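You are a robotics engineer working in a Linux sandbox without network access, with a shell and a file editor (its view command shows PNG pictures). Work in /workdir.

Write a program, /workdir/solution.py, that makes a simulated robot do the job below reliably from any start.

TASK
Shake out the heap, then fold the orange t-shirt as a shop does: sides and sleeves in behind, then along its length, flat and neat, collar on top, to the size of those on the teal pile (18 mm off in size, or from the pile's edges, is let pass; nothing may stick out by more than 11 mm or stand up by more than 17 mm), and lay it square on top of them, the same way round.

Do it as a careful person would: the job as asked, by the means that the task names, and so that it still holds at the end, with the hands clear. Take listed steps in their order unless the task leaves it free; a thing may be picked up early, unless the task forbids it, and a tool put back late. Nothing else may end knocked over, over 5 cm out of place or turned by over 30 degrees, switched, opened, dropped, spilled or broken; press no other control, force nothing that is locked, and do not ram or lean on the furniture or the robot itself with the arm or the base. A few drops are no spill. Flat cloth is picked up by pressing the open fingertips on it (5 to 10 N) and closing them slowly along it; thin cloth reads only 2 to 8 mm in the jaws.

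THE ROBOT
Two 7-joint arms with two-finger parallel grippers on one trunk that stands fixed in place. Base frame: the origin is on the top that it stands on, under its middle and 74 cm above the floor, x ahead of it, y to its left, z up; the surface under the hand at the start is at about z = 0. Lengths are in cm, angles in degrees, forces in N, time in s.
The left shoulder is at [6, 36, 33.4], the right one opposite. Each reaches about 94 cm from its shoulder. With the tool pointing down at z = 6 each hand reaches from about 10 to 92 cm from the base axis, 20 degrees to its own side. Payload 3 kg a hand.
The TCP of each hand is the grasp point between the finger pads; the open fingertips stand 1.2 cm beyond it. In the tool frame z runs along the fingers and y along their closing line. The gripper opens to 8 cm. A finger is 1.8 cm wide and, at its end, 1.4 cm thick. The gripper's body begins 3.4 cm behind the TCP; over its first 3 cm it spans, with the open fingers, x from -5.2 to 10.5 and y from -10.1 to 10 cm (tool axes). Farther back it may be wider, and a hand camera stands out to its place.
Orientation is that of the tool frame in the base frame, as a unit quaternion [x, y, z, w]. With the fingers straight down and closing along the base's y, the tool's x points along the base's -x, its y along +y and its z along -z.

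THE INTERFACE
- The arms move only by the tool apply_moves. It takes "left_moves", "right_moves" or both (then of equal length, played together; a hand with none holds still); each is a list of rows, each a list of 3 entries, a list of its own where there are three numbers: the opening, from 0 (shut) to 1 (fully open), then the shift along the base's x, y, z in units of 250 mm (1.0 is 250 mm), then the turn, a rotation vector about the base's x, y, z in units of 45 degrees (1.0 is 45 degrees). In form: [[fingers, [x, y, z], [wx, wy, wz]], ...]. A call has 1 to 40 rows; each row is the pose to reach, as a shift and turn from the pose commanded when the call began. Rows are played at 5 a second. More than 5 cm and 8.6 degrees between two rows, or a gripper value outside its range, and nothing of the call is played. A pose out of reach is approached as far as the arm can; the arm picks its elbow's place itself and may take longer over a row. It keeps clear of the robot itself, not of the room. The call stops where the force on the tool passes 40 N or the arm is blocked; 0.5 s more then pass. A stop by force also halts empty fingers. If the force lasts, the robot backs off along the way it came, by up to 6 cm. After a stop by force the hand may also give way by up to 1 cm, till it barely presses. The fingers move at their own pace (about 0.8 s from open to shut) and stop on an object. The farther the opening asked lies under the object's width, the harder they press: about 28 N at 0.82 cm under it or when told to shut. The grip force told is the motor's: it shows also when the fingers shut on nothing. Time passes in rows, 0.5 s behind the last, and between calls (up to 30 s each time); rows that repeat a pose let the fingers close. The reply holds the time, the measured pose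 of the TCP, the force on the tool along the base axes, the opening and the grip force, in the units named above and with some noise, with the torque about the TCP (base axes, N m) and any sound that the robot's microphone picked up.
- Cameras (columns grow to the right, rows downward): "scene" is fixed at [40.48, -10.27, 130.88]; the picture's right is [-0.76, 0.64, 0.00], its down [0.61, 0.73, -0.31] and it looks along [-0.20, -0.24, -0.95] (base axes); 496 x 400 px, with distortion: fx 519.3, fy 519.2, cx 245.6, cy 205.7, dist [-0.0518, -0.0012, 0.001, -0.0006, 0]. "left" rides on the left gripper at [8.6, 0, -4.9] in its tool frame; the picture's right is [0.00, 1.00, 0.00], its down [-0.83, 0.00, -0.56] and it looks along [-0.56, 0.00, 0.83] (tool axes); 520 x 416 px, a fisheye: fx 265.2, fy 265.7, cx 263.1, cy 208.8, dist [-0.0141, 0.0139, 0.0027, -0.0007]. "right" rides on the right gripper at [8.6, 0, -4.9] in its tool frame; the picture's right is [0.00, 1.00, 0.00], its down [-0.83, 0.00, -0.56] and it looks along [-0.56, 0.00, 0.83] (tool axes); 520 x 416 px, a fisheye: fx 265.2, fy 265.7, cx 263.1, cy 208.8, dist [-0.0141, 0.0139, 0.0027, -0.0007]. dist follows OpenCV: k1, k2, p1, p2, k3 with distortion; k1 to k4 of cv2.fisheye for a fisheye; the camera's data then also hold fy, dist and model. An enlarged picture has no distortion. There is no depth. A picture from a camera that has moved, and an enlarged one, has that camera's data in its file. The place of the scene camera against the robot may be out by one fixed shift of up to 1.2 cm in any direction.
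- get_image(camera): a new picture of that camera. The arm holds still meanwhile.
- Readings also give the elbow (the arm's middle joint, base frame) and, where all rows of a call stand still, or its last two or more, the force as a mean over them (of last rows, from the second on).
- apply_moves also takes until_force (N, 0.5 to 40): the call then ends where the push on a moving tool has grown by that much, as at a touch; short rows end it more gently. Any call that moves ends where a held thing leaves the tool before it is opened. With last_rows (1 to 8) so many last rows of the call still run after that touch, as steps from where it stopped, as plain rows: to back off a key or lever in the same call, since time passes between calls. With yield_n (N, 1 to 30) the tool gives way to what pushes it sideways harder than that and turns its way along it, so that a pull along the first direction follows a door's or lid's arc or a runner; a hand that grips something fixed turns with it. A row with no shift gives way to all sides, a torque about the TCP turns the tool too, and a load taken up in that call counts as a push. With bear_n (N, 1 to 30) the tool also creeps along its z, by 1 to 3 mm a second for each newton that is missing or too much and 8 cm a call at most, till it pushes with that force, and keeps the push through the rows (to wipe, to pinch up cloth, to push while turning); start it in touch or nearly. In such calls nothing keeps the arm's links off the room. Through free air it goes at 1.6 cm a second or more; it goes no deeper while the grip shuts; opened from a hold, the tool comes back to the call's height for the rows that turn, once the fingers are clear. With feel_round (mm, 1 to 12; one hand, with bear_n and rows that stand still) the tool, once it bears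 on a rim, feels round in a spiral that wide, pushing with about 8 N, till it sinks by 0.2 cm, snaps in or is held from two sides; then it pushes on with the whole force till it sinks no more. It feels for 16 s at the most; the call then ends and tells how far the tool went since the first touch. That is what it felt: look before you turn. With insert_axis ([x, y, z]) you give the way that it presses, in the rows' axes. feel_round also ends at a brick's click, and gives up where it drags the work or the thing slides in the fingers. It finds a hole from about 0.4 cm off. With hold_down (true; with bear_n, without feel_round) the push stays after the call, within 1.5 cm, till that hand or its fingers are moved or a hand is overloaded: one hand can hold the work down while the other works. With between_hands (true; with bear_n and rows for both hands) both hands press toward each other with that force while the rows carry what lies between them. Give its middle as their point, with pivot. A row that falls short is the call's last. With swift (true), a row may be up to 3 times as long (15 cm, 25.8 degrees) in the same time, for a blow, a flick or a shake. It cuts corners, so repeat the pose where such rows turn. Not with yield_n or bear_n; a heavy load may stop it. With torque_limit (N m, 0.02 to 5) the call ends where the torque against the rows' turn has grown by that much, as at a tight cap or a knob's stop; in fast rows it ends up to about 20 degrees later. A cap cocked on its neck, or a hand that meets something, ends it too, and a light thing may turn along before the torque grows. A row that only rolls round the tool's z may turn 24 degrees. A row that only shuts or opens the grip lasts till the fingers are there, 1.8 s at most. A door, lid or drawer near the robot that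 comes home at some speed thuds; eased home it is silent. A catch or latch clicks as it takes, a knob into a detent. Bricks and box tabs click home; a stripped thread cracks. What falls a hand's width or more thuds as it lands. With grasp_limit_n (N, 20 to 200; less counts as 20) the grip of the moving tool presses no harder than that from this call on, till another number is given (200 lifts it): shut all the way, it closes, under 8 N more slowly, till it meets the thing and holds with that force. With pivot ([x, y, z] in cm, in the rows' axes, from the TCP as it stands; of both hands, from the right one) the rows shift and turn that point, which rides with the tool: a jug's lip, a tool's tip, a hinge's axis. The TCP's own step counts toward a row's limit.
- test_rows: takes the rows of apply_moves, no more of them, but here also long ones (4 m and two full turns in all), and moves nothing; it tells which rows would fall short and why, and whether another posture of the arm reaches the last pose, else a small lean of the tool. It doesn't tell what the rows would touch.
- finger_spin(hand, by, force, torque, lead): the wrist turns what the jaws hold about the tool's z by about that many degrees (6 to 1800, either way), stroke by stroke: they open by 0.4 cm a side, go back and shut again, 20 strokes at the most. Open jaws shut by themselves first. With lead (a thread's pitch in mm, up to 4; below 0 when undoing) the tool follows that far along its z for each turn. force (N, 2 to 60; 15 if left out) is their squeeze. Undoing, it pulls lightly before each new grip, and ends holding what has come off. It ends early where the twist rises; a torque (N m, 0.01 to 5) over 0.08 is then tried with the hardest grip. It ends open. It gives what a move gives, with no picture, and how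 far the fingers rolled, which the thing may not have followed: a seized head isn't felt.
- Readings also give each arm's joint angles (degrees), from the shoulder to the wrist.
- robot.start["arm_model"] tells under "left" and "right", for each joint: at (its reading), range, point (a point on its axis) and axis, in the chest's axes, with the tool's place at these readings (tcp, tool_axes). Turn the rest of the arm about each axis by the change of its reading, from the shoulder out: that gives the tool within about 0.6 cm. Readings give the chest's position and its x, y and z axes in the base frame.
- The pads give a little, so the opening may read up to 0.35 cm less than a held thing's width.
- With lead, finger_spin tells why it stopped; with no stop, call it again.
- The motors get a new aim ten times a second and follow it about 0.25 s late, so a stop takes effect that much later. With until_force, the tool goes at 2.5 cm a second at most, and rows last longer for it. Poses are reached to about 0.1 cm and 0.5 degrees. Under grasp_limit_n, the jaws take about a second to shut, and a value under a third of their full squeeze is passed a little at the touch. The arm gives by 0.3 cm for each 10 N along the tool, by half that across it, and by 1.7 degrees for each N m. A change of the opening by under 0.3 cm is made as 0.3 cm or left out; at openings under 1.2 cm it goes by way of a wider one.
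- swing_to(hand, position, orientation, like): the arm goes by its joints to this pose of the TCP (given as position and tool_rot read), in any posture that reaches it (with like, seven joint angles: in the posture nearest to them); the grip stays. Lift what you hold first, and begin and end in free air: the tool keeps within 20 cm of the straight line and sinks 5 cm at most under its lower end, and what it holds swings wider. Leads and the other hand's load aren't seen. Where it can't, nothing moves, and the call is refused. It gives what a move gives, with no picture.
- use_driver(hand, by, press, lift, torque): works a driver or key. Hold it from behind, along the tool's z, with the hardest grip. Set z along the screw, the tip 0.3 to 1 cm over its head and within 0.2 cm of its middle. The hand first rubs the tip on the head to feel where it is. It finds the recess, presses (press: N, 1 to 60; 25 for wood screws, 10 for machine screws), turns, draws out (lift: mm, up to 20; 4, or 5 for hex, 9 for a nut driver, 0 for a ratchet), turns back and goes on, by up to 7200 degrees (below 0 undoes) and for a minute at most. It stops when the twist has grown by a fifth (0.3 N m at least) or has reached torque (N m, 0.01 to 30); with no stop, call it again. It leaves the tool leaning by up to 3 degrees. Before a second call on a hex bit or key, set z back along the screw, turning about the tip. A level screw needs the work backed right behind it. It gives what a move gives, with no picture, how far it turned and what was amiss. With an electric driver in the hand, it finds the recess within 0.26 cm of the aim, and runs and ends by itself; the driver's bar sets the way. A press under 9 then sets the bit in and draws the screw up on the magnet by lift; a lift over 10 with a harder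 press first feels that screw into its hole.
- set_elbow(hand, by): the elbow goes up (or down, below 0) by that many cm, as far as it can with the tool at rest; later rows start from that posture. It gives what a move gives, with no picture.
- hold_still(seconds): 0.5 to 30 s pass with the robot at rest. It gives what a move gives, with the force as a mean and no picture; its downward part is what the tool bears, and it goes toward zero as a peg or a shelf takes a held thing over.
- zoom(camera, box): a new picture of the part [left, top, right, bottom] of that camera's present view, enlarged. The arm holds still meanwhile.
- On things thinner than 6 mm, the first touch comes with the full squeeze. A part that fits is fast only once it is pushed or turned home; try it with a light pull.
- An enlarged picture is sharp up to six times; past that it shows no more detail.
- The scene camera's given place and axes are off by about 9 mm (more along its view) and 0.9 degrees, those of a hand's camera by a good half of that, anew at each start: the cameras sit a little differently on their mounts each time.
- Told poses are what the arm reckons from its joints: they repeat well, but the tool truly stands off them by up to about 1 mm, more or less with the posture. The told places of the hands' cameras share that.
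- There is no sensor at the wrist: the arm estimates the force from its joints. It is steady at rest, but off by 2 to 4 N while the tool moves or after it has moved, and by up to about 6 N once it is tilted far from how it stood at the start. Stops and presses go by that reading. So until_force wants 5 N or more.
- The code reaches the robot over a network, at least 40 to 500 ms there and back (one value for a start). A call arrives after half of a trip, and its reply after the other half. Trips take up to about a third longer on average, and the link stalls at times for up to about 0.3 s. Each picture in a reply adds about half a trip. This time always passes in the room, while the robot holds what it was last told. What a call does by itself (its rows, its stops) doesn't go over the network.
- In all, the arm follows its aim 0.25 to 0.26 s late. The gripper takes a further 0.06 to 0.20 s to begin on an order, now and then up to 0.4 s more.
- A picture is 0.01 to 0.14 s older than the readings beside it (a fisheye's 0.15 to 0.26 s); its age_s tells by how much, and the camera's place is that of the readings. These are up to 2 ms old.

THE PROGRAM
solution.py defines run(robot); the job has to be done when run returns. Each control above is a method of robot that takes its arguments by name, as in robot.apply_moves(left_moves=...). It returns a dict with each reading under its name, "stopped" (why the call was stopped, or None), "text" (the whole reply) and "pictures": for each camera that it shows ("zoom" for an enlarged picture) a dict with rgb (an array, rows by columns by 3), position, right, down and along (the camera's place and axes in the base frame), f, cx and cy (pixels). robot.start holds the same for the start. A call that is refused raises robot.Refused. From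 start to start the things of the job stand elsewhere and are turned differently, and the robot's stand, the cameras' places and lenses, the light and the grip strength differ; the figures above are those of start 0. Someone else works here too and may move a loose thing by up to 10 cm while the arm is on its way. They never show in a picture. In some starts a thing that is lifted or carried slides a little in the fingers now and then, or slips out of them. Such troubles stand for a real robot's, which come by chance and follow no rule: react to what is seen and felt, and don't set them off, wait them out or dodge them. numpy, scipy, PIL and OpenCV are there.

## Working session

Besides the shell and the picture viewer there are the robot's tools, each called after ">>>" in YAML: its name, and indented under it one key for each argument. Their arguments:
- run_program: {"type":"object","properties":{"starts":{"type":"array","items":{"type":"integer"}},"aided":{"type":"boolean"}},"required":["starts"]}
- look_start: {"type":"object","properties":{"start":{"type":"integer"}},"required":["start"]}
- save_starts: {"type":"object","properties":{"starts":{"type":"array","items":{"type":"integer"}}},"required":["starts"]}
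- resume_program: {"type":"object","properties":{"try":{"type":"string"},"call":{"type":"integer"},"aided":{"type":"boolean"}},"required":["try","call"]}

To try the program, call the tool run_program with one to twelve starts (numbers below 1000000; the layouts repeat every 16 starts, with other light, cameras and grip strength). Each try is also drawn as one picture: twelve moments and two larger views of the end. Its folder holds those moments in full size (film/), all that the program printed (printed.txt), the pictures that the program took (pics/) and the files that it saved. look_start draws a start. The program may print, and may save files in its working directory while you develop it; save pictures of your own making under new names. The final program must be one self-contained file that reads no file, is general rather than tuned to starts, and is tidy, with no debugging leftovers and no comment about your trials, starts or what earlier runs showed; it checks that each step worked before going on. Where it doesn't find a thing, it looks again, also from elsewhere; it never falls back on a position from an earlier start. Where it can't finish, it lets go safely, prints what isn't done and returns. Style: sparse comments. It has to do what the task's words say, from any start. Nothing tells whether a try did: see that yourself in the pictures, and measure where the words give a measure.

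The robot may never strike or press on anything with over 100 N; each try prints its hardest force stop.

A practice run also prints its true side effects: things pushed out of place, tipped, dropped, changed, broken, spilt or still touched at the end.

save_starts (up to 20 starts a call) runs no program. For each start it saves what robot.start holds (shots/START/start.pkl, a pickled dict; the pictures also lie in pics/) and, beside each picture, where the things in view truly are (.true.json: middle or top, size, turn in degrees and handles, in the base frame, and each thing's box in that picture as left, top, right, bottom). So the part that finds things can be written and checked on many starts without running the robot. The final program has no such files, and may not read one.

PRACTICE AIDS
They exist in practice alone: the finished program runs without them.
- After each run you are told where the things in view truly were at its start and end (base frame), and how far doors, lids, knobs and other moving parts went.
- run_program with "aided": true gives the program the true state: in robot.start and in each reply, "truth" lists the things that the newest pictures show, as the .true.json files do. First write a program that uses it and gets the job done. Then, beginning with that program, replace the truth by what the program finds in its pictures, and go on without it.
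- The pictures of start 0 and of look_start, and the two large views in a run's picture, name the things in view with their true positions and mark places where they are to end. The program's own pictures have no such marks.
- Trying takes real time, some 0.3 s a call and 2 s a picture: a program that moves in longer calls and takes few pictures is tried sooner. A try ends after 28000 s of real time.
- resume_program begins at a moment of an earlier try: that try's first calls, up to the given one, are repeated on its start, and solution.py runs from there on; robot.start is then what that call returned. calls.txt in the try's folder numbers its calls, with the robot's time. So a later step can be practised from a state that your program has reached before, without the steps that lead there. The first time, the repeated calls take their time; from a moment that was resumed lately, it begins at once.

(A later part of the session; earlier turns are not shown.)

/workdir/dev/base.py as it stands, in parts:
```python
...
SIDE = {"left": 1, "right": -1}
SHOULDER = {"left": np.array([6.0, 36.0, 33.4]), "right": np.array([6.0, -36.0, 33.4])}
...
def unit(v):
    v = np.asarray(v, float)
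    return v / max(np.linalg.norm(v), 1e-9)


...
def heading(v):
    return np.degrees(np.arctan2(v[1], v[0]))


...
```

>>> run_program:
  starts: [0,1,3]
  aided: true

```text
start 0: the program ran to its end; ended at 75 s after 23 calls; force stops 0; side effects: none; picture: runs/011_start0/film.png
truly, at the start (base frame, cm): orange t-shirt middle [26.2, -45.4, 3.6], its own corners (two of the hem, then the upper outer ends) [[26.6, -38.1, 0.3], [28.3, -46.6, 2.0], [16.1, -47.0, 0.1], [33.9, -40.0, 0.1]], the middle of its top edge [21.4, -54.7, 0.3], 17% lying open; folded teal t-shirt middle [32.2, -9.6, 3.1], turned 72.0 degrees; folded teal t-shirt middle [31.2, -9.7, 1.0], turned 69.0 degrees
truly, at the end (base frame, cm): orange t-shirt middle [26.2, -45.4, 3.6], its own corners (two of the hem, then the upper outer ends) [[26.6, -38.1, 0.3], [28.3, -46.6, 2.0], [16.1, -47.0, 0.1], [33.9, -40.0, 0.1]], the middle of its top edge [21.4, -54.7, 0.3], 17% lying open; folded teal t-shirt middle [32.2, -9.6, 3.1], turned 72.0 degrees; folded teal t-shirt middle [31.2, -9.7, 1.0], turned 69.0 degrees
midabove FAIL 0 (row 30: the arm would meet the other arm; short by 3.7 cm and 1.0 degrees)
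left joints allow a turn about the tool's z of: [10.0, -10.0]
right joints allow a turn about the tool's z of: [0.0, -20.0]
chest position: [0.01, 0.0, 33.41]
chest axes: [[1.0, 0.0, 0.0], [0.0, 1.0, 0.0], [0.0, 0.0, 1.0]]
mid FAIL row 1 (row 1: the arm would meet the other arm; short by 3.3 cm and 0.0 degrees)
left joints allow a turn about the tool's z of: [0.0, 0.0]
right joints allow a turn about the tool's z of: [0.0, -20.0]
chest position: [0.01, 0.0, 33.41]
chest axes: [[1.0, 0.0, 0.0], [0.0, 1.0, 0.0], [0.0, 0.0, 1.0]]
carry (33.7, -15.7) 91 FAIL 0.0]
right joints allow a turn about the tool's z of: [0.0, -20.0]
chest position: [0.01, 0.0, 33.41]
chest axes: [[1.0, 0.0, 0.0], [0.0, 1.0, 0.0], [0.0, 0.0, 1.0]]
stops so far: 1
stopped in row 1 (left hand): the arm was blocked (arm near the other arm); the commanded pose is now the measured one
lay (33.7, -15.7) 91 FAIL 100.7, -0.8, 58.1, 62.8]
right_elbow: [12.61, -18.1, 59.89]
left joints allow a turn about the tool's z of: [80.0, -80.0]
right joints allow a turn about the tool's z of: [30.0, -290.0]
chest position: [0.01, 0.0, 33.41]
chest axes: [[1.0, 0.0, 0.0], [0.0, 1.0, 0.0], [0.0, 0.0, 1.0]]
stops so far: 1
lay (32.2, -14.9) 121 FAIL , 41.5, -50.5]
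right_elbow: [25.9, -48.79, 55.9]
left joints allow a turn about the tool's z of: [240.0, -160.0]
right joints allow a turn about the tool's z of: [190.0, -160.0]
chest position: [0.01, 0.01, 33.41]
chest axes: [[1.0, 0.0001, 0.0], [-0.0001, 1.0, 0.0], [0.0, 0.0, 1.0]]
stops so far: 1

start 1: the program ran to its end; ended at 75 s after 23 calls; force stops 0; side effects: none; picture: runs/011_start1/film.png
truly, at the start (base frame, cm): orange t-shirt middle [26.2, -45.4, 3.6], its own corners (two of the hem, then the upper outer ends) [[26.6, -38.1, 0.3], [28.3, -46.6, 2.0], [16.1, -47.0, 0.1], [33.9, -40.0, 0.1]], the middle of its top edge [21.4, -54.7, 0.3], 17% lying open; folded teal t-shirt middle [32.4, -6.4, 3.1], turned 115.0 degrees; folded teal t-shirt middle [31.6, -7.3, 1.0], turned 112.0 degrees
truly, at the end (base frame, cm): orange t-shirt middle [26.2, -45.4, 3.6], its own corners (two of the hem, then the upper outer ends) [[26.6, -38.1, 0.3], [28.3, -46.6, 2.0], [16.1, -47.0, 0.1], [33.9, -40.0, 0.1]], the middle of its top edge [21.4, -54.7, 0.3], 17% lying open; folded teal t-shirt middle [32.4, -6.4, 3.1], turned 115.0 degrees; folded teal t-shirt middle [31.6, -7.3, 1.0], turned 112.0 degrees
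midabove FAIL  30: the arm would meet the other arm; short by 4.1 cm and 2.0 degrees)
left joints allow a turn about the tool's z of: [60.0, 0.0]
right joints allow a turn about the tool's z of: [10.0, -30.0]
chest position: [-0.0, 0.0, 33.39]
chest axes: [[1.0, 0.0001, 0.0], [-0.0001, 1.0, 0.0], [0.0, 0.0, 1.0]]
mid FAIL  [42.8, 42.3, 38.4, 87.8, -34.6, 60.2, 90.5]
right_elbow: [21.6, -14.5, 52.38]
left joints allow a turn about the tool's z of: [80.0, 0.0]
right joints allow a turn about the tool's z of: [30.0, -10.0]
chest position: [-0.0, 0.0, 33.39]
chest axes: [[1.0, 0.0, 0.0], [0.0, 1.0, 0.0], [0.0, 0.0, 1.0]]
carry (28.8, -6.2) 95 FAIL w 1 (row 1: the arm would meet the other arm; short by 3.2 cm and 0.0 degrees)
left joints allow a turn about the tool's z of: [70.0, 0.0]
right joints allow a turn about the tool's z of: [10.0, -30.0]
chest position: [-0.0, 0.0, 33.39]
chest axes: [[1.0, 0.0, 0.0], [0.0, 1.0, 0.0], [0.0, 0.0, 1.0]]
lay (28.8, -6.2) 95 FAIL 5.3, 146.0, -83.5, 54.8, -11.8]
right_elbow: [28.5, -55.8, 46.39]
left joints allow a turn about the tool's z of: [210.0, -210.0]
right joints allow a turn about the tool's z of: [130.0, -190.0]
chest position: [0.01, 0.0, 33.39]
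chest axes: [[1.0, 0.0001, 0.0], [-0.0001, 1.0, 0.0], [0.0, 0.0, 1.0]]

start 3: the program ran to its end; ended at 68 s after 23 calls; force stops 0; side effects: none; picture: runs/011_start3/film.png
truly, at the start (base frame, cm): orange t-shirt middle [26.2, -45.4, 3.6], its own corners (two of the hem, then the upper outer ends) [[26.6, -38.1, 0.3], [28.3, -46.6, 2.0], [16.1, -47.0, 0.1], [33.9, -40.0, 0.1]], the middle of its top edge [21.4, -54.7, 0.3], 17% lying open; folded teal t-shirt middle [33.7, -15.7, 3.1], turned 91.0 degrees; folded teal t-shirt middle [32.9, -16.2, 1.0], turned 88.0 degrees
truly, at the end (base frame, cm): orange t-shirt middle [26.2, -45.4, 3.6], its own corners (two of the hem, then the upper outer ends) [[26.6, -38.1, 0.3], [28.3, -46.6, 2.0], [16.1, -47.0, 0.1], [33.9, -40.0, 0.1]], the middle of its top edge [21.4, -54.7, 0.3], 17% lying open; folded teal t-shirt middle [33.7, -15.7, 3.1], turned 91.0 degrees
ther arm; short by 3.7 cm and 6.0 degrees)
left joints allow a turn about the tool's z of: [0.0, -80.0]
right joints allow a turn about the tool's z of: [40.0, 0.0]
chest position: [0.01, -0.01, 33.4]
chest axes: [[1.0, 0.0, 0.0], [0.0, 1.0, 0.0], [0.0, 0.0, 1.0]]
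up FAIL  (row 1: the arm would meet the other arm; short by 3.4 cm and 5.0 degrees)
left joints allow a turn about the tool's z of: [10.0, -90.0]
right joints allow a turn about the tool's z of: [40.0, -10.0]
chest position: [0.01, -0.01, 33.4]
chest axes: [[1.0, 0.0, 0.0], [0.0, 1.0, 0.0], [0.0, 0.0, 1.0]]
carry (29.1, -6.9) 117 FAIL 0.0]
right joints allow a turn about the tool's z of: [40.0, 0.0]
chest position: [0.01, -0.01, 33.4]
chest axes: [[1.0, 0.0, 0.0], [0.0, 1.0, 0.0], [0.0, 0.0, 1.0]]
stops so far: 1
stopped in row 1 (left hand): the arm was blocked (arm near the other arm); the commanded pose is now the measured one
lay (29.1, -6.9) 117 FAIL 0.0]
right joints allow a turn about the tool's z of: [40.0, 0.0]
chest position: [0.01, -0.01, 33.4]
chest axes: [[1.0, 0.0, 0.0], [0.0, 1.0, 0.0], [0.0, 0.0, 1.0]]
stops so far: 2
stopped in row 1 (left hand): the arm was blocked (arm near the other arm); the commanded pose is now the measured one
up FAIL 0.0]
right joints allow a turn about the tool's z of: [40.0, 0.0]
chest position: [0.01, -0.01, 33.4]
chest axes: [[1.0, 0.0, 0.0], [0.0, 1.0, 0.0], [0.0, 0.0, 1.0]]
stops so far: 3
stopped in row 1 (left hand): the arm was blocked (arm near the other arm); the commanded pose is now the measured one
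carry (31, -14.9) 82 FAIL  would meet the other arm; short by 4.2 cm and 6.0 degrees)
left joints allow a turn about the tool's z of: [30.0, -40.0]
right joints allow a turn about the tool's z of: [10.0, -30.0]
chest position: [0.01, -0.01, 33.4]
chest axes: [[1.0, 0.0, 0.0], [0.0, 1.0, 0.0], [0.0, 0.0, 1.0]]
stops so far: 3
lay (31, -14.9) 82 FAIL rm would meet the other arm; short by 1.1 cm and 2.0 degrees)
left joints allow a turn about the tool's z of: [50.0, 0.0]
right joints allow a turn about the tool's z of: [30.0, -70.0]
chest position: [0.01, -0.01, 33.4]
chest axes: [[1.0, 0.0, 0.0], [0.0, 1.0, 0.0], [0.0, 0.0, 1.0]]
stops so far: 3
up FAIL rm would meet the other arm; short by 3.4 cm and 5.0 degrees)
left joints allow a turn about the tool's z of: [50.0, 0.0]
right joints allow a turn about the tool's z of: [50.0, -10.0]
chest position: [0.01, -0.01, 33.4]
chest axes: [[1.0, 0.0, 0.0], [0.0, 1.0, 0.0], [0.0, 0.0, 1.0]]
stops so far: 3
```

```bash
cd /workdir; for s in 0 1 3; do echo == $s; cut -c1-330 runs/011_start$s/log.txt | grep -v "^   truth"; done | head -120
```

```text
== 0
look ok real 3 sim 2.7 L [43.9, 33.0, 48.0] 8.0 -0.6 R [36.0, -45.0, 35.0] 8.0 -1.5  
    joints [13.7, -17.6, -8.5, 113.0, -0.1, 106.0, 6.1] [12.7, -32.9, -22.9, 142.8, -13.7, 88.3, -1.7]
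(np.float64(-249.41108756502666), 14)
toheap ok real 8 sim 10.2 L [37.3, -39.0, 22.0] 8.0 0.0 R [25.0, -70.0, 42.0] 8.0 -0.5  
    joints [53.5, 51.2, 22.1, 64.3, -20.3, 53.9, -173.7] [0.3, -48.2, -45.2, 133.6, -32.0, 85.7, -30.9]
lift ok real 12 sim 13.5 L [36.0, -28.0, 58.0] 8.0 -0.2 R [25.0, -70.0, 42.0] 8.0 -0.6  
    joints [55.0, 22.4, 14.6, 57.6, -6.5, 82.0, -102.4] [0.3, -48.2, -45.2, 133.6, -31.9, 85.7, -30.9]
over ok real 14 sim 16.8 L [38.0, 5.0, 66.0] 8.0 -0.3 R [36.0, -50.0, 42.0] 8.0 0.9  
    joints [39.9, -10.4, 3.6, 80.6, 0.5, 110.0, -66.3] [19.5, -51.6, -32.0, 142.4, -24.9, 85.0, -44.5]
hold ok real 17 sim 20.1 L [38.0, 29.9, 66.0] 8.0 0.1 R [39.9, -14.1, 42.0] 8.0 -0.6  
    joints [32.9, -31.5, -12.5, 98.4, -7.0, 112.5, -70.6] [63.9, -47.6, -36.9, 149.6, 6.8, 50.0, -61.5]
side ok real 23 sim 27.1 L [62.0, 48.1, 3.0] 8.0 -1.2 R [58.4, 10.4, 2.9] 8.0 0.9  
    joints [123.6, -46.6, -137.3, 116.5, -52.4, 38.5, -68.5] [52.8, 51.8, -13.4, 87.6, 15.9, 42.5, -57.3]
inner ok real 27 sim 30.6 L [27.3, 54.0, 2.6] 8.0 1.5 R [27.2, 12.0, 2.6] 8.0 -0.2  
    joints [74.3, -21.7, -130.5, 163.0, -54.7, 24.2, -92.7] [81.8, 32.8, -14.0, 123.7, 7.0, 33.7, -26.5]
rag ok real 28 sim 32.4 L [19.0, 58.1, 8.1] 0.0 -0.3 R [27.3, 12.0, 2.6] 8.0 0.4  
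    joints [19.0, -22.8, -90.2, 165.1, -37.3, 44.6, -123.3] [81.6, 32.8, -13.8, 123.6, 7.1, 33.7, -26.7]
ragtouch real 33 sim 35.8 L [19.0, 58.1, 2.1] 0.0 -0.2 R [27.3, 12.0, 2.6] 8.0 0.3  
up ok real 37 sim 41.4 L [44.0, 33.0, 47.9] 8.0 0.2 R [38.0, -38.0, 38.0] 8.0 -0.2  
    joints [4.2, -17.2, -0.5, 112.9, 1.3, 105.9, 3.9] [43.6, -55.9, -36.1, 148.7, -29.5, 82.5, -19.9]
{'left': (np.float64(-180.00000000000003), 0), 'right': (np.float64(0.0), 0)}
SHORT real 46 sim 50.0 L [49.0, 33.0, 24.9] 8.0 -0.2 R [27.4, 29.4, 25.8] 8.0 -0.2  ['right hand out of reach, approached as far as the arm can: row 30 (row 30: the arm would meet the other arm; short by 3.7 cm and 1.0 degrees)']
    joints [81.0, -48.4, -73.2, 142.8, -51.5, 66.5, -138.1] [70.6, 28.4, 1.4, 89.7, -0.5, 62.0, 70.4]
midabove FAIL real 46 sim 50.0 L [49.0, 33.0, 24.9] 8.0 -0.2 R [27.4, 29.4, 25.8] 8.0 -0.2  ['right hand out of reach, approached as far as the arm can: row 30 (row 30: the arm would meet the other arm; short by 3.7 cm and 1.0 degrees)']
    joints [81.0, -48.4, -73.2, 142.8, -51.5, 66.5, -138.1] [70.6, 28.4, 1.4, 89.7, -0.5, 62.0, 70.4]
SHORT real 48 sim 51.7 L [48.6, 33.0, 23.6] 8.0 1.8 R [27.5, 29.4, 25.4] 8.0 2.4  ['left hand out of reach, approached as far as the arm can: row 1 (row 1: the arm would meet the other arm; short by 2.0 cm and 0.0 degrees)', 'right hand out of reach, approached as far as the arm can: row 1 (row 1: the arm would meet the other ar
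    joints [81.4, -48.8, -74.8, 144.1, -53.2, 65.2, -137.1] [70.6, 28.7, 1.4, 89.6, -0.5, 61.8, 70.4]
mid FAIL real 48 sim 51.7 L [48.6, 33.0, 23.6] 8.0 1.8 R [27.5, 29.4, 25.4] 8.0 2.4  ['left hand out of reach, approached as far as the arm can: row 1 (row 1: the arm would meet the other arm; short by 2.0 cm and 0.0 degrees)', 'right hand out of reach, approached as far as the arm can: row 1 (row 1: the arm would meet the other
    joints [81.4, -48.8, -74.8, 144.1, -53.2, 65.2, -137.1] [70.6, 28.7, 1.4, 89.6, -0.5, 61.8, 70.4]
SHORT real 50 sim 52.9 L [48.6, 33.0, 23.6] 8.0 0.2 R [27.5, 29.4, 25.4] 8.0 0.3 stopped in row 1 (left hand): the arm was blocked (arm near the other arm); the commanded pose is now the measured one ['left hand out of reach, approached as far as the arm can: row 1 (row 1: the arm would meet the other arm; short by 3.2 cm and 0.
    joints [81.4, -48.7, -74.8, 144.2, -53.2, 65.2, -137.1] [70.6, 28.7, 1.4, 89.6, -0.6, 61.8, 70.4]
carry (33.7, -15.7) 91 FAIL real 50 sim 52.9 L [48.6, 33.0, 23.6] 8.0 0.2 R [27.5, 29.4, 25.4] 8.0 0.3 stopped in row 1 (left hand): the arm was blocked (arm near the other arm); the commanded pose is now the measured one ['left hand out of reach, approached as far as the arm can: row 1 (row 1: the arm would meet the other arm; 
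    joints [81.4, -48.7, -74.8, 144.2, -53.2, 65.2, -137.1] [70.6, 28.7, 1.4, 89.6, -0.6, 61.8, 70.4]
SHORT real 52 sim 54.8 L [47.7, 31.6, 23.8] 8.0 -1.0 R [27.2, 25.3, 26.0] 8.0 1.7  ['left hand out of reach, approached as far as the arm can: row 1 (row 1: the arm would meet the other arm; short by 2.1 cm and 4.0 degrees)', 'stops so far: 1']
    joints [81.8, -49.9, -73.4, 145.3, -53.4, 66.1, -131.8] [68.9, 21.2, 2.3, 100.7, -0.8, 58.1, 62.8]
lay (33.7, -15.7) 91 FAIL real 52 sim 54.8 L [47.7, 31.6, 23.8] 8.0 -1.0 R [27.2, 25.3, 26.0] 8.0 1.7  ['left hand out of reach, approached as far as the arm can: row 1 (row 1: the arm would meet the other arm; short by 2.1 cm and 4.0 degrees)', 'stops so far: 1']
    joints [81.8, -49.9, -73.4, 145.3, -53.4, 66.1, -131.8] [68.9, 21.2, 2.3, 100.7, -0.8, 58.1, 62.8]
up ok real 56 sim 58.8 L [35.8, -7.5, 34.0] 8.0 0.8 R [36.0, -23.8, 34.0] 8.0 0.1  ['stops so far: 1']
    joints [105.1, -5.6, -48.4, 121.6, -4.6, 62.3, -29.7] [50.7, -46.2, -25.2, 154.7, -19.4, 69.6, -51.5]
carry (29.6, -9.3) 78 ok real 58 sim 59.9 L [33.5, -1.7, 34.0] 8.0 -0.1 R [30.1, -17.7, 34.0] 8.0 0.4  ['stops so far: 1']
    joints [104.0, -21.4, -46.5, 132.9, -17.4, 63.0, -34.4] [52.2, -47.9, -13.0, 158.0, -11.0, 69.4, -30.6]
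lay (29.6, -9.3) 78 ok real 62 sim 65.1 L [42.4, -3.7, 7.4] 8.0 -0.4 R [39.1, -19.7, 7.3] 8.0 1.4  ['stops so far: 1']
    joints [55.1, 24.6, -7.0, 129.1, 6.6, 26.4, -58.9] [48.7, 7.5, -19.6, 160.8, 11.2, 12.5, -59.7]
up ok real 65 sim 67.2 L [33.4, -1.8, 34.0] 8.0 -0.1 R [30.1, -17.8, 34.0] 8.0 -1.3  ['stops so far: 1']
    joints [58.8, -14.3, -4.4, 133.2, -1.3, 60.7, -46.7] [50.6, -47.9, -12.0, 158.1, -9.6, 69.2, -32.1]
carry (32.2, -14.9) 121 ok real 66 sim 69.2 L [29.9, -6.8, 34.0] 8.0 -0.6 R [38.4, -20.8, 34.0] 8.0 0.9  ['stops so far: 1']
    joints [56.8, -10.1, 3.8, 128.9, 0.8, 61.1, 1.5] [58.9, -40.3, -30.2, 149.9, -20.5, 67.5, -78.3]
SHORT real 70 sim 73.1 L [34.8, -3.8, 11.0] 8.0 -0.6 R [45.1, -16.6, 8.7] 8.0 0.2  ['left hand out of reach, approached as far as the arm can: row 12 (row 12: the arm would meet the other arm; short by 3.3 cm and 0.0 degrees)', 'stops so far: 1']
    joints [51.7, 13.9, 2.3, 139.1, -0.9, 27.1, -4.2] [128.2, -39.6, -110.3, 143.6, -64.8, 41.5, -50.5]
lay (32.2, -14.9) 121 FAIL real 70 sim 73.1 L [34.8, -3.8, 11.0] 8.0 -0.6 R [45.1, -16.6, 8.7] 8.0 0.2  ['left hand out of reach, approached as far as the arm can: row 12 (row 12: the arm would meet the other arm; short by 3.3 cm and 0.0 degrees)', 'stops so far: 1']
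    joints [51.7, 13.9, 2.3, 139.1, -0.9, 27.1, -4.2] [128.2, -39.6, -110.3, 143.6, -64.8, 41.5, -50.5]
up ok real 72 sim 75.0 L [29.9, -6.9, 34.0] 8.0 -0.7 R [38.3, -20.8, 33.9] 8.0 -1.0  ['stops so far: 1']
    joints [54.7, -10.1, 6.0, 128.9, 1.2, 61.1, 1.0] [84.5, -55.9, -49.2, 148.0, -39.9, 78.9, -60.6]
== 1
look ok real 3 sim 3.5 L [44.0, 32.9, 48.0] 8.0 -2.7 R [36.0, -45.0, 35.0] 8.0 1.6  
    joints [17.9, -17.3, -11.9, 112.5, -1.0, 106.3, 7.1] [-18.8, -30.3, 4.5, 143.3, -3.0, 86.1, -14.4]
(np.float64(-249.41108756502666), 14)
toheap ok real 10 sim 12.1 L [37.3, -38.9, 22.0] 8.0 -1.1 R [25.0, -70.0, 42.0] 8.0 -0.1  
    joints [55.7, 50.1, 18.2, 65.1, -16.2, 52.9, -175.2] [-29.7, -34.5, -25.1, 135.5, -14.3, 76.9, -47.2]
lift ok real 13 sim 15.3 L [36.0, -28.0, 58.0] 8.0 -0.9 R [25.0, -70.0, 42.0] 8.0 0.5  
    joints [58.3, 22.2, 9.7, 57.4, -4.2, 82.2, -103.0] [-29.7, -34.5, -25.1, 135.5, -14.3, 76.9, -47.2]
over ok real 15 sim 17.7 L [37.9, 5.0, 66.0] 8.0 -0.9 R [36.0, -50.0, 42.0] 8.0 -1.3  
    joints [44.2, -10.6, -0.2, 80.9, 0.3, 109.7, -65.9] [-10.9, -42.8, -10.7, 143.5, -7.7, 78.8, -62.3]
hold ok real 18 sim 21.0 L [38.0, 30.0, 66.0] 8.0 -2.7 R [40.1, -14.0, 42.0] 8.0 0.4  
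    joints [38.6, -32.2, -15.7, 98.3, -8.8, 112.9, -68.0] [29.3, -36.8, -8.0, 147.2, 35.9, 58.9, -84.0]
side ok real 25 sim 27.8 L [62.1, 48.0, 3.1] 8.0 -1.3 R [58.5, 10.4, 3.0] 8.0 0.9  
    joints [119.0, -50.1, -132.1, 115.8, -58.3, 42.1, -65.1] [29.6, 52.0, 14.2, 87.2, -16.5, 42.9, -39.3]
inner ok real 28 sim 31.0 L [27.3, 54.0, 2.6] 8.0 -2.7 R [27.3, 12.0, 2.6] 8.0 0.3  
    joints [65.1, -27.7, -123.6, 161.7, -63.2, 30.1, -86.9] [48.3, 33.5, 17.3, 122.8, -24.1, 36.6, -5.5]
rag ok real 30 sim 33.5 L [19.0, 58.1, 8.0] 0.0 -2.3 R [27.3, 12.0, 2.6] 8.0 -0.6  
    joints [20.1, -28.1, -92.9, 164.3, -43.9, 47.9, -118.3] [48.2, 33.4, 17.4, 122.8, -23.9, 36.6, -5.7]
ragtouch real 34 sim 36.7 L [19.0, 58.0, 1.9] 0.0 -0.4 R [27.3, 12.0, 2.6] 8.0 -0.6  
up ok real 38 sim 41.5 L [44.0, 33.0, 48.0] 7.97 -1.0 R [38.0, -38.1, 37.9] 8.0 -1.0  
    joints [8.8, -17.1, -4.3, 112.6, 0.5, 106.3, 5.4] [8.2, -44.3, -9.8, 150.4, -7.1, 73.7, -41.7]
{'left': (np.float64(-180.00000000000003), -5), 'right': (np.float64(0.0), -5)}
SHORT real 46 sim 48.9 L [49.0, 33.0, 25.0] 7.97 -1.8 R [27.4, 29.0, 25.8] 8.0 -1.7  ['right hand out of reach, approached as far as the arm can: row 30 (row 30: the arm would meet the other arm; short by 4.1 cm and 2.0 degrees)']
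    joints [68.0, -23.9, -62.9, 142.0, -24.5, 57.0, -156.9] [38.6, 34.0, 42.5, 91.5, -30.0, 63.8, 88.0]
midabove FAIL real 46 sim 48.9 L [49.0, 33.0, 25.0] 7.97 -1.8 R [27.4, 29.0, 25.8] 8.0 -1.7  ['right hand out of reach, approached as far as the arm can: row 30 (row 30: the arm would meet the other arm; short by 4.1 cm and 2.0 degrees)']
    joints [68.0, -23.9, -62.9, 142.0, -24.5, 57.0, -156.9] [38.6, 34.0, 42.5, 91.5, -30.0, 63.8, 88.0]
SHORT real 48 sim 50.3 L [47.3, 33.0, 19.6] 7.97 -0.7 R [28.1, 31.0, 18.9] 8.0 0.5  ['left hand out of reach, approached as far as the arm can: row 2 (row 2: the arm would meet the other arm; short by 1.1 cm and 0.0 degrees)']
    joints [81.2, -33.3, -78.8, 146.2, -40.6, 54.7, -145.6] [42.8, 42.3, 38.4, 87.8, -34.6, 60.2, 90.5]
mid FAIL real 48 sim 50.3 L [47.3, 33.0, 19.6] 7.97 -0.7 R [28.1, 31.0, 18.9] 8.0 0.5  ['left hand out of reach, approached as far as the arm can: row 2 (row 2: the arm would meet the other arm; short by 1.1 cm and 0.0 degrees)']
    joints [81.2, -33.3, -78.8, 146.2, -40.6, 54.7, -145.6] [42.8, 42.3, 38.4, 87.8, -34.6, 60.2, 90.5]
SHORT real 51 sim 52.4 L [46.6, 33.0, 23.5] 7.97 -2.7 R [28.1, 31.1, 19.8] 8.0 0.4  ['right hand out of reach, approached as far as the arm can: row 1 (row 1: the arm would meet the other arm; short by 3.2 cm and 0.0 degrees)']
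    joints [77.8, -42.3, -72.0, 145.0, -43.5, 64.8, -142.2] [42.8, 41.9, 38.7, 87.3, -34.2, 61.0, 90.2]
carry (28.8, -6.2) 95 FAIL real 51 sim 52.4 L [46.6, 33.0, 23.5] 7.97 -2.7 R [28.1, 31.1, 19.8] 8.0 0.4  ['right hand out of reach, approached as far as the arm can: row 1 (row 1: the arm would meet the other arm; short by 3.2 cm and 0.0 degrees)']
    joints [77.8, -42.3, -72.0, 145.0, -43.5, 64.8, -142.2] [42.8, 41.9, 38.7, 87.3, -34.2, 61.0, 90.2]
SHORT real 57 sim 58.9 L [38.5, 2.8, 8.2] 7.97 -2.8 R [40.9, -13.2, 7.3] 8.0 1.7  ['left hand out of reach, approached as far as the arm can: row 23 (row 23: the arm would meet the other arm; short by 1.3 cm and 0.0 degrees)']
    joints [80.5, 17.8, -30.3, 144.1, 37.0, 19.8, -68.6] [-56.9, 62.1, 75.3, 146.0, -83.5, 54.8, -11.8]
lay (28.8, -6.2) 95 FAIL real 57 sim 58.9 L [38.5, 2.8, 8.2] 7.97 -2.8 R [40.9, -13.2, 7.3] 8.0 1.7  ['left hand out of reach, approached as far as the arm can: row 23 (row 23: the arm would meet the other arm; short by 1.3 cm and 0.0 degrees)']
    joints [80.5, 17.8, -30.3, 144.1, 37.0, 19.8, -68.6] [-56.9, 62.1, 75.3, 146.0, -83.5, 54.8, -11.8]
up ok real 60 sim 61.1 L [30.2, 2.1, 34.0] 7.97 -1.4 R [31.7, -14.1, 33.9] 8.0 -0.3  
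    joints [86.1, -29.7, -30.2, 144.3, -14.6, 58.2, -18.7] [-77.9, 69.3, 128.9, 151.9, -45.7, 82.8, -14.4]
carry (27.8, -6.1) 111 ok real 61 sim 62.4 L [27.0, 2.2, 34.0] 7.97 -2.2 R [32.8, -12.8, 33.9] 8.0 0.0  
    joints [82.1, -32.1, -22.6, 147.9, -13.5, 57.8, 0.1] [-72.2, 69.9, 125.4, 148.3, -47.4, 84.8, -28.5]
lay (27.8, -6.1) 111 ok real 64 sim 65.8 L [35.5, 5.5, 7.3] 7.97 -3.2 R [41.3, -9.6, 7.3] 8.0 1.6  
    joints [75.9, 14.2, -23.9, 152.0, 34.6, 12.2, -49.7] [-50.2, 64.2, 74.7, 141.6, -82.0, 55.9, -25.3]
up ok real 66 sim 67.9 L [27.0, 2.2, 34.0] 7.97 -1.3 R [32.7, -12.9, 33.9] 8.0 0.0  
    joints [82.8, -32.4, -23.2, 147.9, -13.9, 58.0, 0.3] [-73.8, 68.3, 126.1, 148.8, -46.3, 83.3, -29.3]
carry (32.9, -14.5) 70 ok real 68 sim 69.8 L [37.7, -7.7, 34.1] 7.97 -2.4 R [32.2, -22.9, 34.0] 8.0 0.8  
    joints [93.3, -4.1, -39.8, 121.7, 2.1, 58.6, -57.8] [-97.6, 76.1, 134.7, 158.3, -43.6, 86.1, -2.3]
lay (32.9, -14.5) 70 ok real 71 sim 73.1 L [46.4, -10.8, 7.3] 7.97 -1.3 R [40.8, -26.0, 7.2] 8.0 1.9  
    joints [77.6, 38.3, -29.6, 111.4, 37.8, 37.5, -86.9] [-79.2, 47.6, 74.3, 155.9, -82.0, 40.6, -2.6]
up ok real 74 sim 75.1 L [37.7, -7.6, 34.0] 7.97 -2.5 R [32.1, -22.9, 34.0] 8.0 -1.6  
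    joints [93.3, -4.1, -39.8, 121.9, 1.8, 58.4, -57.2] [-104.1, 70.4, 138.1, 159.0, -38.4, 81.0, -7.5]
== 3
look ok real 2 sim 2.5 L [44.0, 33.0, 47.9] 8.01 -2.5 R [36.0, -44.9, 35.0] 8.01 -0.4  
    joints [20.4, -17.8, -14.1, 112.9, -1.2, 106.0, 7.5] [-24.5, -30.7, 9.5, 143.3, -0.8, 86.1, -16.9]
(np.float64(-249.41108756502666), 14)
toheap ok real 9 sim 10.0 L [37.3, -39.0, 22.1] 8.01 -1.9 R [25.0, -70.0, 42.0] 8.01 0.3  
    joints [57.0, 50.1, 16.4, 64.6, -14.6, 53.2, -175.8] [-36.1, -33.2, -20.0, 135.8, -11.3, 76.0, -50.3]
lift ok real 13 sim 13.4 L [36.0, -28.0, 58.0] 8.01 -2.9 R [25.0, -69.9, 42.0] 8.01 0.2  
    joints [59.5, 22.5, 8.1, 56.9, -3.6, 82.4, -103.6] [-36.1, -33.1, -20.0, 135.7, -11.3, 76.0, -50.3]
over ok real 16 sim 16.2 L [38.0, 5.0, 66.0] 8.01 -4.6 R [36.1, -50.0, 42.0] 8.01 2.9  
    joints [51.9, -10.4, -6.4, 80.7, -1.3, 109.9, -64.8] [-16.5, -42.0, -6.5, 143.5, -4.5, 78.6, -65.6]
hold ok real 19 sim 18.7 L [37.9, 30.1, 66.0] 8.01 -1.2 R [39.9, -13.9, 42.0] 8.01 0.1  
    joints [40.2, -32.6, -16.5, 98.3, -9.3, 113.0, -67.7] [21.8, -36.3, -1.6, 146.7, 39.5, 61.5, -86.7]
side ok real 25 sim 25.7 L [62.0, 48.0, 3.0] 8.01 -2.2 R [58.5, 10.4, 3.0] 8.01 1.2  
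    joints [115.7, -53.4, -128.3, 115.3, -62.4, 45.3, -63.9] [25.5, 53.0, 19.1, 87.1, -22.6, 43.7, -35.9]
```

```bash
cd /workdir; cat > dev/kin.py <<'EOF'
import sys; sys.path.insert(0,'/workdir/dev')
import numpy as np, pickle
from base import *
S0=pickle.load(open('/workdir/shots/0/start.pkl','rb')); M=S0['arm_model']; CH=np.array([0,0,33.4])
def fk(h,q):
    m=M[h]; R=Rot.identity(); t=np.zeros(3); pts=[]; ax=[]
    for i in range(7):
        p=R.apply(m['point'][i])+t; a=R.apply(m['axis'][i]); pts.append(p+CH); ax.append(a)
        d=Rot.from_rotvec(unit(a)*(q[i]-m['at'][i]),degrees=True)
        R=d*R; t=d.apply(t-p)+p
    return R.apply(m['tcp'])+t+CH, R*Rot.from_matrix(np.array(m['tool_axes']).T), np.array(pts), np.array(ax)
def swivel(h,q):
    _,_,P,_=fk(h,q); s,e,w=P[0],P[3],P[4]; d=unit(w-s); up=unit(np.array([0,0,1.])-d*d[2]); lf=np.cross(up,d)
    return np.degrees(np.arctan2((e-s)@lf,(e-s)@up))*SIDE[h]
def ik(h,pos,rot,sw,q0=None):
    lo,hi=np.array(M[h]['range']).T; best=None
    az=heading(np.array(pos[:2])-SHOULDER[h][:2])
    for q in ([q0] if q0 is not None else [[az*-SIDE[h]*0+a,b,c,120,0,60,-40] for a,b,c in((0,30,0),(60,30,-40),(-60,30,40),(40,-30,0),(-40,-30,0))]):
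        def f(q):
            p,r,_,_=fk(h,q); return np.r_[p-pos,(r*rot.inv()).as_rotvec(degrees=True)*.5,(swivel(h,q)-sw)*.1]
        r=optimize.least_squares(f,np.clip(q,lo+1,hi-1),bounds=(lo,hi))
        c=r.cost+1e-7*np.sum(r.x[[0,2,4]]**2)
        if best is None or c<best[0]: best=(c,r.x)
    return best[1],best[0]
def caps(h,q):
    p,r,P,A=fk(h,q); z=r.apply([0,0,1])
    return {'upper':(P[0],P[2]),'elbow':(P[3]-A[3]*4,P[3]+A[3]*4),'fore':(P[3],P[4]),'w6':(P[4],P[6]),'w7':(P[6]-z*3,p-z*10)}
def segd(a,b):
    t=np.linspace(0,1,25)[:,None]; A=a[0]+(a[1]-a[0])*t; B=b[0]+(b[1]-b[0])*t
    return np.linalg.norm(A[:,None]-B[None],axis=2).min()
def clear(ql,qr):
    L,R=caps('left',ql),caps('right',qr)
    return sorted((round(float(segd(a,b)),1),i,j) for i,a in L.items() for j,b in R.items())[:3]
if __name__=='__main__':
    print(M['left']['range'],M['left']['axis'][0],M['right']['axis'][0])
    for tag,l,r in [('fail',[81.0,-48.4,-73.2,142.8,-51.5,66.5,-138.1],[70.6,28.4,1.4,89.7,-0.5,62.0,70.4]),
      ('fail',[51.7,13.9,2.3,139.1,-0.9,27.1,-4.2],[128.2,-39.6,-110.3,143.6,-64.8,41.5,-50.5]),
      ('fail',[68.0,-23.9,-62.9,142.0,-24.5,57.0,-156.9],[38.6,34.0,42.5,91.5,-30.0,63.8,88.0]),
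      ('fail',[81.2,-33.3,-78.8,146.2,-40.6,54.7,-145.6],[42.8,42.3,38.4,87.8,-34.6,60.2,90.5]),
      ('fail',[80.5,17.8,-30.3,144.1,37.0,19.8,-68.6],[-56.9,62.1,75.3,146.0,-83.5,54.8,-11.8]),
      ('ok',[55.1,24.6,-7.0,129.1,6.6,26.4,-58.9],[48.7,7.5,-19.6,160.8,11.2,12.5,-59.7]),
      ('ok',[56.8,-10.1,3.8,128.9,0.8,61.1,1.5],[58.9,-40.3,-30.2,149.9,-20.5,67.5,-78.3]),
      ('ok',[104.0,-21.4,-46.5,132.9,-17.4,63.0,-34.4],[52.2,-47.9,-13.0,158.0,-11.0,69.4,-30.6]),
      ('ok',[77.6,38.3,-29.6,111.4,37.8,37.5,-86.9],[-79.2,47.6,74.3,155.9,-82.0,40.6,-2.6]),
      ('ok',[75.9,14.2,-23.9,152.0,34.6,12.2,-49.7],[-50.2,64.2,74.7,141.6,-82.0,55.9,-25.3]),
      ('side',[123.6,-46.6,-137.3,116.5,-52.4,38.5,-68.5],[52.8,51.8,-13.4,87.6,15.9,42.5,-57.3]),
      ('hold',[32.9,-31.5,-12.5,98.4,-7.0,112.5,-70.6],[63.9,-47.6,-36.9,149.6,6.8,50.0,-61.5])]:
        print(tag,fk('left',l)[0].round(1),fk('right',r)[0].round(1),'sw',round(swivel('left',l)),round(swivel('right',r)),clear(l,r))
EOF
python dev/kin.py
```

```text
[[-164.0, 164.0], [-99.0, 99.0], [-164.0, 164.0], [6.0, 174.0], [-164.0, 164.0], [-33.0, 179.0], [-209.0, 119.0]] [0.0, 0.0, -1.0] [0.0, 0.0, 1.0]
fail [49.  33.1 24.9] [27.5 29.4 25.7] sw 49 1 [(18.2, 'fore', 'w7'), (18.8, 'w6', 'w7'), (19.7, 'fore', 'w6')]
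fail [34.8 -3.8 10.9] [ 45.1 -16.6   8.6] sw 1 37 [(16.4, 'w6', 'w7'), (16.4, 'w7', 'w7'), (16.5, 'w7', 'w6')]
fail [49.  32.9 25.1] [27.4 29.1 25.7] sw 22 23 [(17.6, 'fore', 'w7'), (19.1, 'fore', 'w6'), (19.6, 'w6', 'w7')]
fail [47.3 33.  19.6] [28.1 31.  18.9] sw 33 25 [(18.3, 'fore', 'w7'), (18.5, 'w6', 'w7'), (19.3, 'w6', 'w6')]
fail [38.5  2.7  8.3] [ 40.9 -13.2   7.3] sw -9 60 [(17.9, 'w6', 'w6'), (17.9, 'w6', 'w7'), (17.9, 'w7', 'w6')]
ok [42.4 -3.8  7.4] [ 39.1 -19.7   7.2] sw -3 -3 [(16.3, 'w6', 'w6'), (16.3, 'w6', 'w7'), (16.3, 'w7', 'w6')]
ok [29.9 -6.8 34. ] [ 38.3 -20.8  34. ] sw -1 24 [(16.3, 'w6', 'w6'), (16.3, 'w6', 'w7'), (16.3, 'w7', 'w6')]
ok [33.5 -1.6 34. ] [ 30.1 -17.7  34. ] sw 18 14 [(16.4, 'w6', 'w6'), (16.4, 'w6', 'w7'), (16.4, 'w7', 'w6')]
ok [ 46.4 -10.7   7.3] [ 40.8 -26.    7.2] sw -18 47 [(18.1, 'w6', 'w6'), (18.1, 'w6', 'w7'), (18.1, 'w7', 'w6')]
ok [35.5  5.6  7.3] [41.4 -9.6  7.2] sw -6 62 [(18.1, 'w6', 'w6'), (18.1, 'w6', 'w7'), (18.1, 'w7', 'w6')]
side [62.  48.1  3. ] [58.4 10.4  2.9] sw 30 -11 [(37.8, 'w7', 'w6'), (37.8, 'w7', 'w7'), (37.9, 'w6', 'w6')]
hold [38.  29.9 66. ] [ 39.9 -14.1  42. ] sw 16 35 [(56.5, 'w7', 'w7'), (56.6, 'w6', 'w6'), (56.6, 'w6', 'w7')]
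```

```bash
cd /workdir; python - <<'EOF'
import re
s=open('dev/kin.py').read()
a=s.index('def caps'); b=s.index("if __name__")
s=s[:a]+'''def caps(h,q):
    p,r,P,A=fk(h,q); x,y,z=r.as_matrix().T; f=unit(P[4]-P[3]); k=PLATE[h]
    e5=P[4]-A[4]*np.sign(A[4]@f)*26; a5=A[4]*np.sign(A[4]@f)
    return {'col':(P[0]-[0,0,33],P[0],6.5),'sh':(P[0]-A[1]*6,P[0]+A[1]*6,6.5),'upper':(P[0],P[2],6),'elbow':(P[3]-A[3]*6,P[3]+A[3]*6,6),
            'fore':(P[3],e5+a5*5,6),'plate':(e5+a5*8+A[5]*k*5,P[4]+A[5]*k*9,4),'j6':(P[4]+A[5]*k*8,P[4]-A[5]*k*1,5),'w6':(P[4],P[6],5),'w7':(P[6]-z*4,p-z*10,4.6),
            'hand':(p-z*6.5-y*7.5,p-z*6.5+y*7.5,3.2),'cam':(p-z*6+x*8-y*2,p-z*6+x*8+y*2,2.8),'back':(p-z*6-x*2.5,p-z*10-x*2.5,2.7)}
PLATE={'left':1,'right':1}
def segd(a,b):
    t=np.linspace(0,1,25)[:,None]; A=a[0]+(a[1]-a[0])*t; B=b[0]+(b[1]-b[0])*t
    return np.linalg.norm(A[:,None]-B[None],axis=2).min()-a[2]-b[2]
def clear(ql,qr,n=3):
    L,R=caps('left',ql),caps('right',qr)
    return sorted((round(float(segd(a,b)),1),i,j) for i,a in L.items() for j,b in R.items())[:n]
'''+s[b:]
s=s.replace("print(tag,fk(","for k1,k2 in((1,1),(1,-1),(-1,1),(-1,-1)):\n          PLATE.update(left=k1,right=k2); print(k1,k2,tag,fk(")
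open('dev/kin.py','w').write(s)
EOF
python dev/kin.py | cut -c1-170; python -c "
import sys; sys.path.insert(0,'/workdir/dev')
from kin import *
print(M['left']['at'],M['left']['axis'],M['right']['axis'])"
```

```text
[[-164.0, 164.0], [-99.0, 99.0], [-164.0, 164.0], [6.0, 174.0], [-164.0, 164.0], [-33.0, 179.0], [-209.0, 119.0]] [0.0, 0.0, -1.0] [0.0, 0.0, 1.0]
1 1 fail [49.  33.1 24.9] [27.5 29.4 25.7] sw 49 1 [(0.3, 'sh', 'cam'), (5.0, 'col', 'cam'), (5.6, 'upper', 'cam')]
1 -1 fail [49.  33.1 24.9] [27.5 29.4 25.7] sw 49 1 [(0.3, 'sh', 'cam'), (5.0, 'col', 'cam'), (5.6, 'upper', 'cam')]
-1 1 fail [49.  33.1 24.9] [27.5 29.4 25.7] sw 49 1 [(0.3, 'sh', 'cam'), (2.1, 'j6', 'w7'), (2.4, 'plate', 'w7')]
-1 -1 fail [49.  33.1 24.9] [27.5 29.4 25.7] sw 49 1 [(0.3, 'sh', 'cam'), (2.1, 'j6', 'w7'), (2.4, 'plate', 'w7')]
1 1 fail [34.8 -3.8 10.9] [ 45.1 -16.6   8.6] sw 1 37 [(6.1, 'back', 'back'), (6.2, 'back', 'w6'), (6.4, 'w6', 'back')]
1 -1 fail [34.8 -3.8 10.9] [ 45.1 -16.6   8.6] sw 1 37 [(6.1, 'back', 'back'), (6.2, 'back', 'w6'), (6.4, 'w6', 'back')]
-1 1 fail [34.8 -3.8 10.9] [ 45.1 -16.6   8.6] sw 1 37 [(6.1, 'back', 'back'), (6.2, 'back', 'w6'), (6.4, 'w6', 'back')]
-1 -1 fail [34.8 -3.8 10.9] [ 45.1 -16.6   8.6] sw 1 37 [(6.1, 'back', 'back'), (6.2, 'back', 'w6'), (6.4, 'w6', 'back')]
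1 1 fail [49.  32.9 25.1] [27.4 29.1 25.7] sw 22 23 [(1.4, 'sh', 'cam'), (4.6, 'col', 'cam'), (5.3, 'upper', 'cam')]
1 -1 fail [49.  32.9 25.1] [27.4 29.1 25.7] sw 22 23 [(1.4, 'sh', 'cam'), (4.6, 'col', 'cam'), (5.3, 'upper', 'cam')]
-1 1 fail [49.  32.9 25.1] [27.4 29.1 25.7] sw 22 23 [(1.4, 'sh', 'cam'), (4.6, 'col', 'cam'), (5.3, 'j6', 'w6')]
-1 -1 fail [49.  32.9 25.1] [27.4 29.1 25.7] sw 22 23 [(0.8, 'j6', 'j6'), (0.8, 'plate', 'j6'), (1.3, 'j6', 'plate')]
1 1 fail [47.3 33.  19.6] [28.1 31.  18.9] sw 33 25 [(3.4, 'sh', 'cam'), (4.7, 'col', 'cam'), (5.0, 'sh', 'w7')]
1 -1 fail [47.3 33.  19.6] [28.1 31.  18.9] sw 33 25 [(3.4, 'sh', 'cam'), (4.7, 'col', 'cam'), (5.0, 'sh', 'w7')]
-1 1 fail [47.3 33.  19.6] [28.1 31.  18.9] sw 33 25 [(3.4, 'j6', 'w6'), (3.4, 'sh', 'cam'), (3.5, 'j6', 'j6')]
-1 -1 fail [47.3 33.  19.6] [28.1 31.  18.9] sw 33 25 [(-0.6, 'j6', 'j6'), (-0.5, 'plate', 'j6'), (0.1, 'j6', 'plate')]
1 1 fail [38.5  2.7  8.3] [ 40.9 -13.2   7.3] sw -9 60 [(6.8, 'back', 'back'), (7.5, 'back', 'w6'), (7.7, 'w6', 'back')]
1 -1 fail [38.5  2.7  8.3] [ 40.9 -13.2   7.3] sw -9 60 [(6.8, 'back', 'back'), (7.5, 'back', 'w6'), (7.7, 'w6', 'back')]
-1 1 fail [38.5  2.7  8.3] [ 40.9 -13.2   7.3] sw -9 60 [(6.8, 'back', 'back'), (7.5, 'back', 'w6'), (7.7, 'w6', 'back')]
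-1 -1 fail [38.5  2.7  8.3] [ 40.9 -13.2   7.3] sw -9 60 [(6.8, 'back', 'back'), (7.5, 'back', 'w6'), (7.7, 'w6', 'back')]
1 1 ok [42.4 -3.8  7.4] [ 39.1 -19.7   7.2] sw -3 -3 [(5.9, 'back', 'back'), (6.1, 'back', 'w6'), (6.1, 'w6', 'back')]
1 -1 ok [42.4 -3.8  7.4] [ 39.1 -19.7   7.2] sw -3 -3 [(5.9, 'back', 'back'), (6.1, 'back', 'w6'), (6.1, 'w6', 'back')]
-1 1 ok [42.4 -3.8  7.4] [ 39.1 -19.7   7.2] sw -3 -3 [(1.5, 'j6', 'j6'), (1.6, 'j6', 'plate'), (1.6, 'plate', 'j6')]
-1 -1 ok [42.4 -3.8  7.4] [ 39.1 -19.7   7.2] sw -3 -3 [(5.9, 'back', 'back'), (6.1, 'back', 'w6'), (6.1, 'w6', 'back')]
1 1 ok [29.9 -6.8 34. ] [ 38.3 -20.8  34. ] sw -1 24 [(5.9, 'back', 'back'), (6.1, 'back', 'w6'), (6.1, 'w6', 'back')]
1 -1 ok [29.9 -6.8 34. ] [ 38.3 -20.8  34. ] sw -1 24 [(5.9, 'back', 'back'), (6.1, 'back', 'w6'), (6.1, 'w6', 'back')]
-1 1 ok [29.9 -6.8 34. ] [ 38.3 -20.8  34. ] sw -1 24 [(5.9, 'back', 'back'), (6.1, 'back', 'w6'), (6.1, 'w6', 'back')]
-1 -1 ok [29.9 -6.8 34. ] [ 38.3 -20.8  34. ] sw -1 24 [(5.9, 'back', 'back'), (6.1, 'back', 'w6'), (6.1, 'w6', 'back')]
1 1 ok [33.5 -1.6 34. ] [ 30.1 -17.7  34. ] sw 18 14 [(6.0, 'back', 'back'), (6.2, 'back', 'w6'), (6.2, 'w6', 'back')]
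1 -1 ok [33.5 -1.6 34. ] [ 30.1 -17.7  34. ] sw 18 14 [(6.0, 'back', 'back'), (6.2, 'back', 'w6'), (6.2, 'w6', 'back')]
-1 1 ok [33.5 -1.6 34. ] [ 30.1 -17.7  34. ] sw 18 14 [(6.0, 'back', 'back'), (6.2, 'back', 'w6'), (6.2, 'w6', 'back')]
-1 -1 ok [33.5 -1.6 34. ] [ 30.1 -17.7  34. ] sw 18 14 [(6.0, 'back', 'back'), (6.2, 'back', 'w6'), (6.2, 'w6', 'back')]
1 1 ok [ 46.4 -10.7   7.3] [ 40.8 -26.    7.2] sw -18 47 [(7.0, 'back', 'back'), (7.8, 'back', 'w6'), (7.8, 'w6', 'back')]
1 -1 ok [ 46.4 -10.7   7.3] [ 40.8 -26.    7.2] sw -18 47 [(7.0, 'back', 'back'), (7.8, 'back', 'w6'), (7.8, 'w6', 'back')]
-1 1 ok [ 46.4 -10.7   7.3] [ 40.8 -26.    7.2] sw -18 47 [(7.0, 'back', 'back'), (7.1, 'j6', 'w7'), (7.5, 'plate', 'w7')]
-1 -1 ok [ 46.4 -10.7   7.3] [ 40.8 -26.    7.2] sw -18 47 [(7.0, 'back', 'back'), (7.1, 'j6', 'w7'), (7.5, 'plate', 'w7')]
1 1 ok [35.5  5.6  7.3] [41.4 -9.6  7.2] sw -6 62 [(7.0, 'back', 'back'), (7.8, 'back', 'w6'), (7.8, 'w6', 'back')]
1 -1 ok [35.5  5.6  7.3] [41.4 -9.6  7.2] sw -6 62 [(7.0, 'back', 'back'), (7.8, 'back', 'w6'), (7.8, 'w6', 'back')]
-1 1 ok [35.5  5.6  7.3] [41.4 -9.6  7.2] sw -6 62 [(7.0, 'back', 'back'), (7.8, 'back', 'w6'), (7.8, 'w6', 'back')]
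-1 -1 ok [35.5  5.6  7.3] [41.4 -9.6  7.2] sw -6 62 [(7.0, 'back', 'back'), (7.8, 'back', 'w6'), (7.8, 'w6', 'back')]
1 1 side [62.  48.1  3. ] [58.4 10.4  2.9] sw 30 -11 [(27.5, 'back', 'back'), (27.7, 'back', 'w6'), (27.7, 'w6', 'back')]
1 -1 side [62.  48.1  3. ] [58.4 10.4  2.9] sw 30 -11 [(27.5, 'back', 'back'), (27.7, 'back', 'w6'), (27.7, 'w6', 'back')]
-1 1 side [62.  48.1  3. ] [58.4 10.4  2.9] sw 30 -11 [(21.8, 'j6', 'j6'), (21.8, 'plate', 'j6'), (22.0, 'j6', 'plate')]
-1 -1 side [62.  48.1  3. ] [58.4 10.4  2.9] sw 30 -11 [(25.4, 'j6', 'w7'), (25.6, 'plate', 'w7'), (26.0, 'j6', 'back')]
1 1 hold [38.  29.9 66. ] [ 39.9 -14.1  42. ] sw 16 35 [(43.9, 'back', 'back'), (44.8, 'back', 'w6'), (45.2, 'back', 'w7')]
1 -1 hold [38.  29.9 66. ] [ 39.9 -14.1  42. ] sw 16 35 [(43.9, 'back', 'back'), (44.8, 'back', 'w6'), (45.2, 'back', 'w7')]
-1 1 hold [38.  29.9 66. ] [ 39.9 -14.1  42. ] sw 16 35 [(43.9, 'back', 'back'), (44.8, 'back', 'w6'), (45.2, 'back', 'w7')]
-1 -1 hold [38.  29.9 66. ] [ 39.9 -14.1  42. ] sw 16 35 [(43.9, 'back', 'back'), (44.8, 'back', 'w6'), (45.2, 'back', 'w7')]
[30.18, 18.84, 4.88, 99.61, -1.8, 61.62, 35.65] [[0.0, 0.0, -1.0], [0.5027, 0.8645, 0.0], [-0.2792, 0.1624, -0.9464], [0.5705, 0.8209, -0.0275], [-0.7149, 0.5128, 0.4753], [0.5829, 0.8126, 0.0001], [-0.0001, -0.0001, 1.0]] [[0.0, 0.0, 1.0], [-0.1084, 0.9941, 0.0], [-0.8303, -0.0905, 0.55], [0.1192, 0.935, 0.3339], [0.9518, -0.012, -0.3064], [0.0127, 0.9999, 0.0003], [-0.0003, 0.0003, -1.0]]
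```

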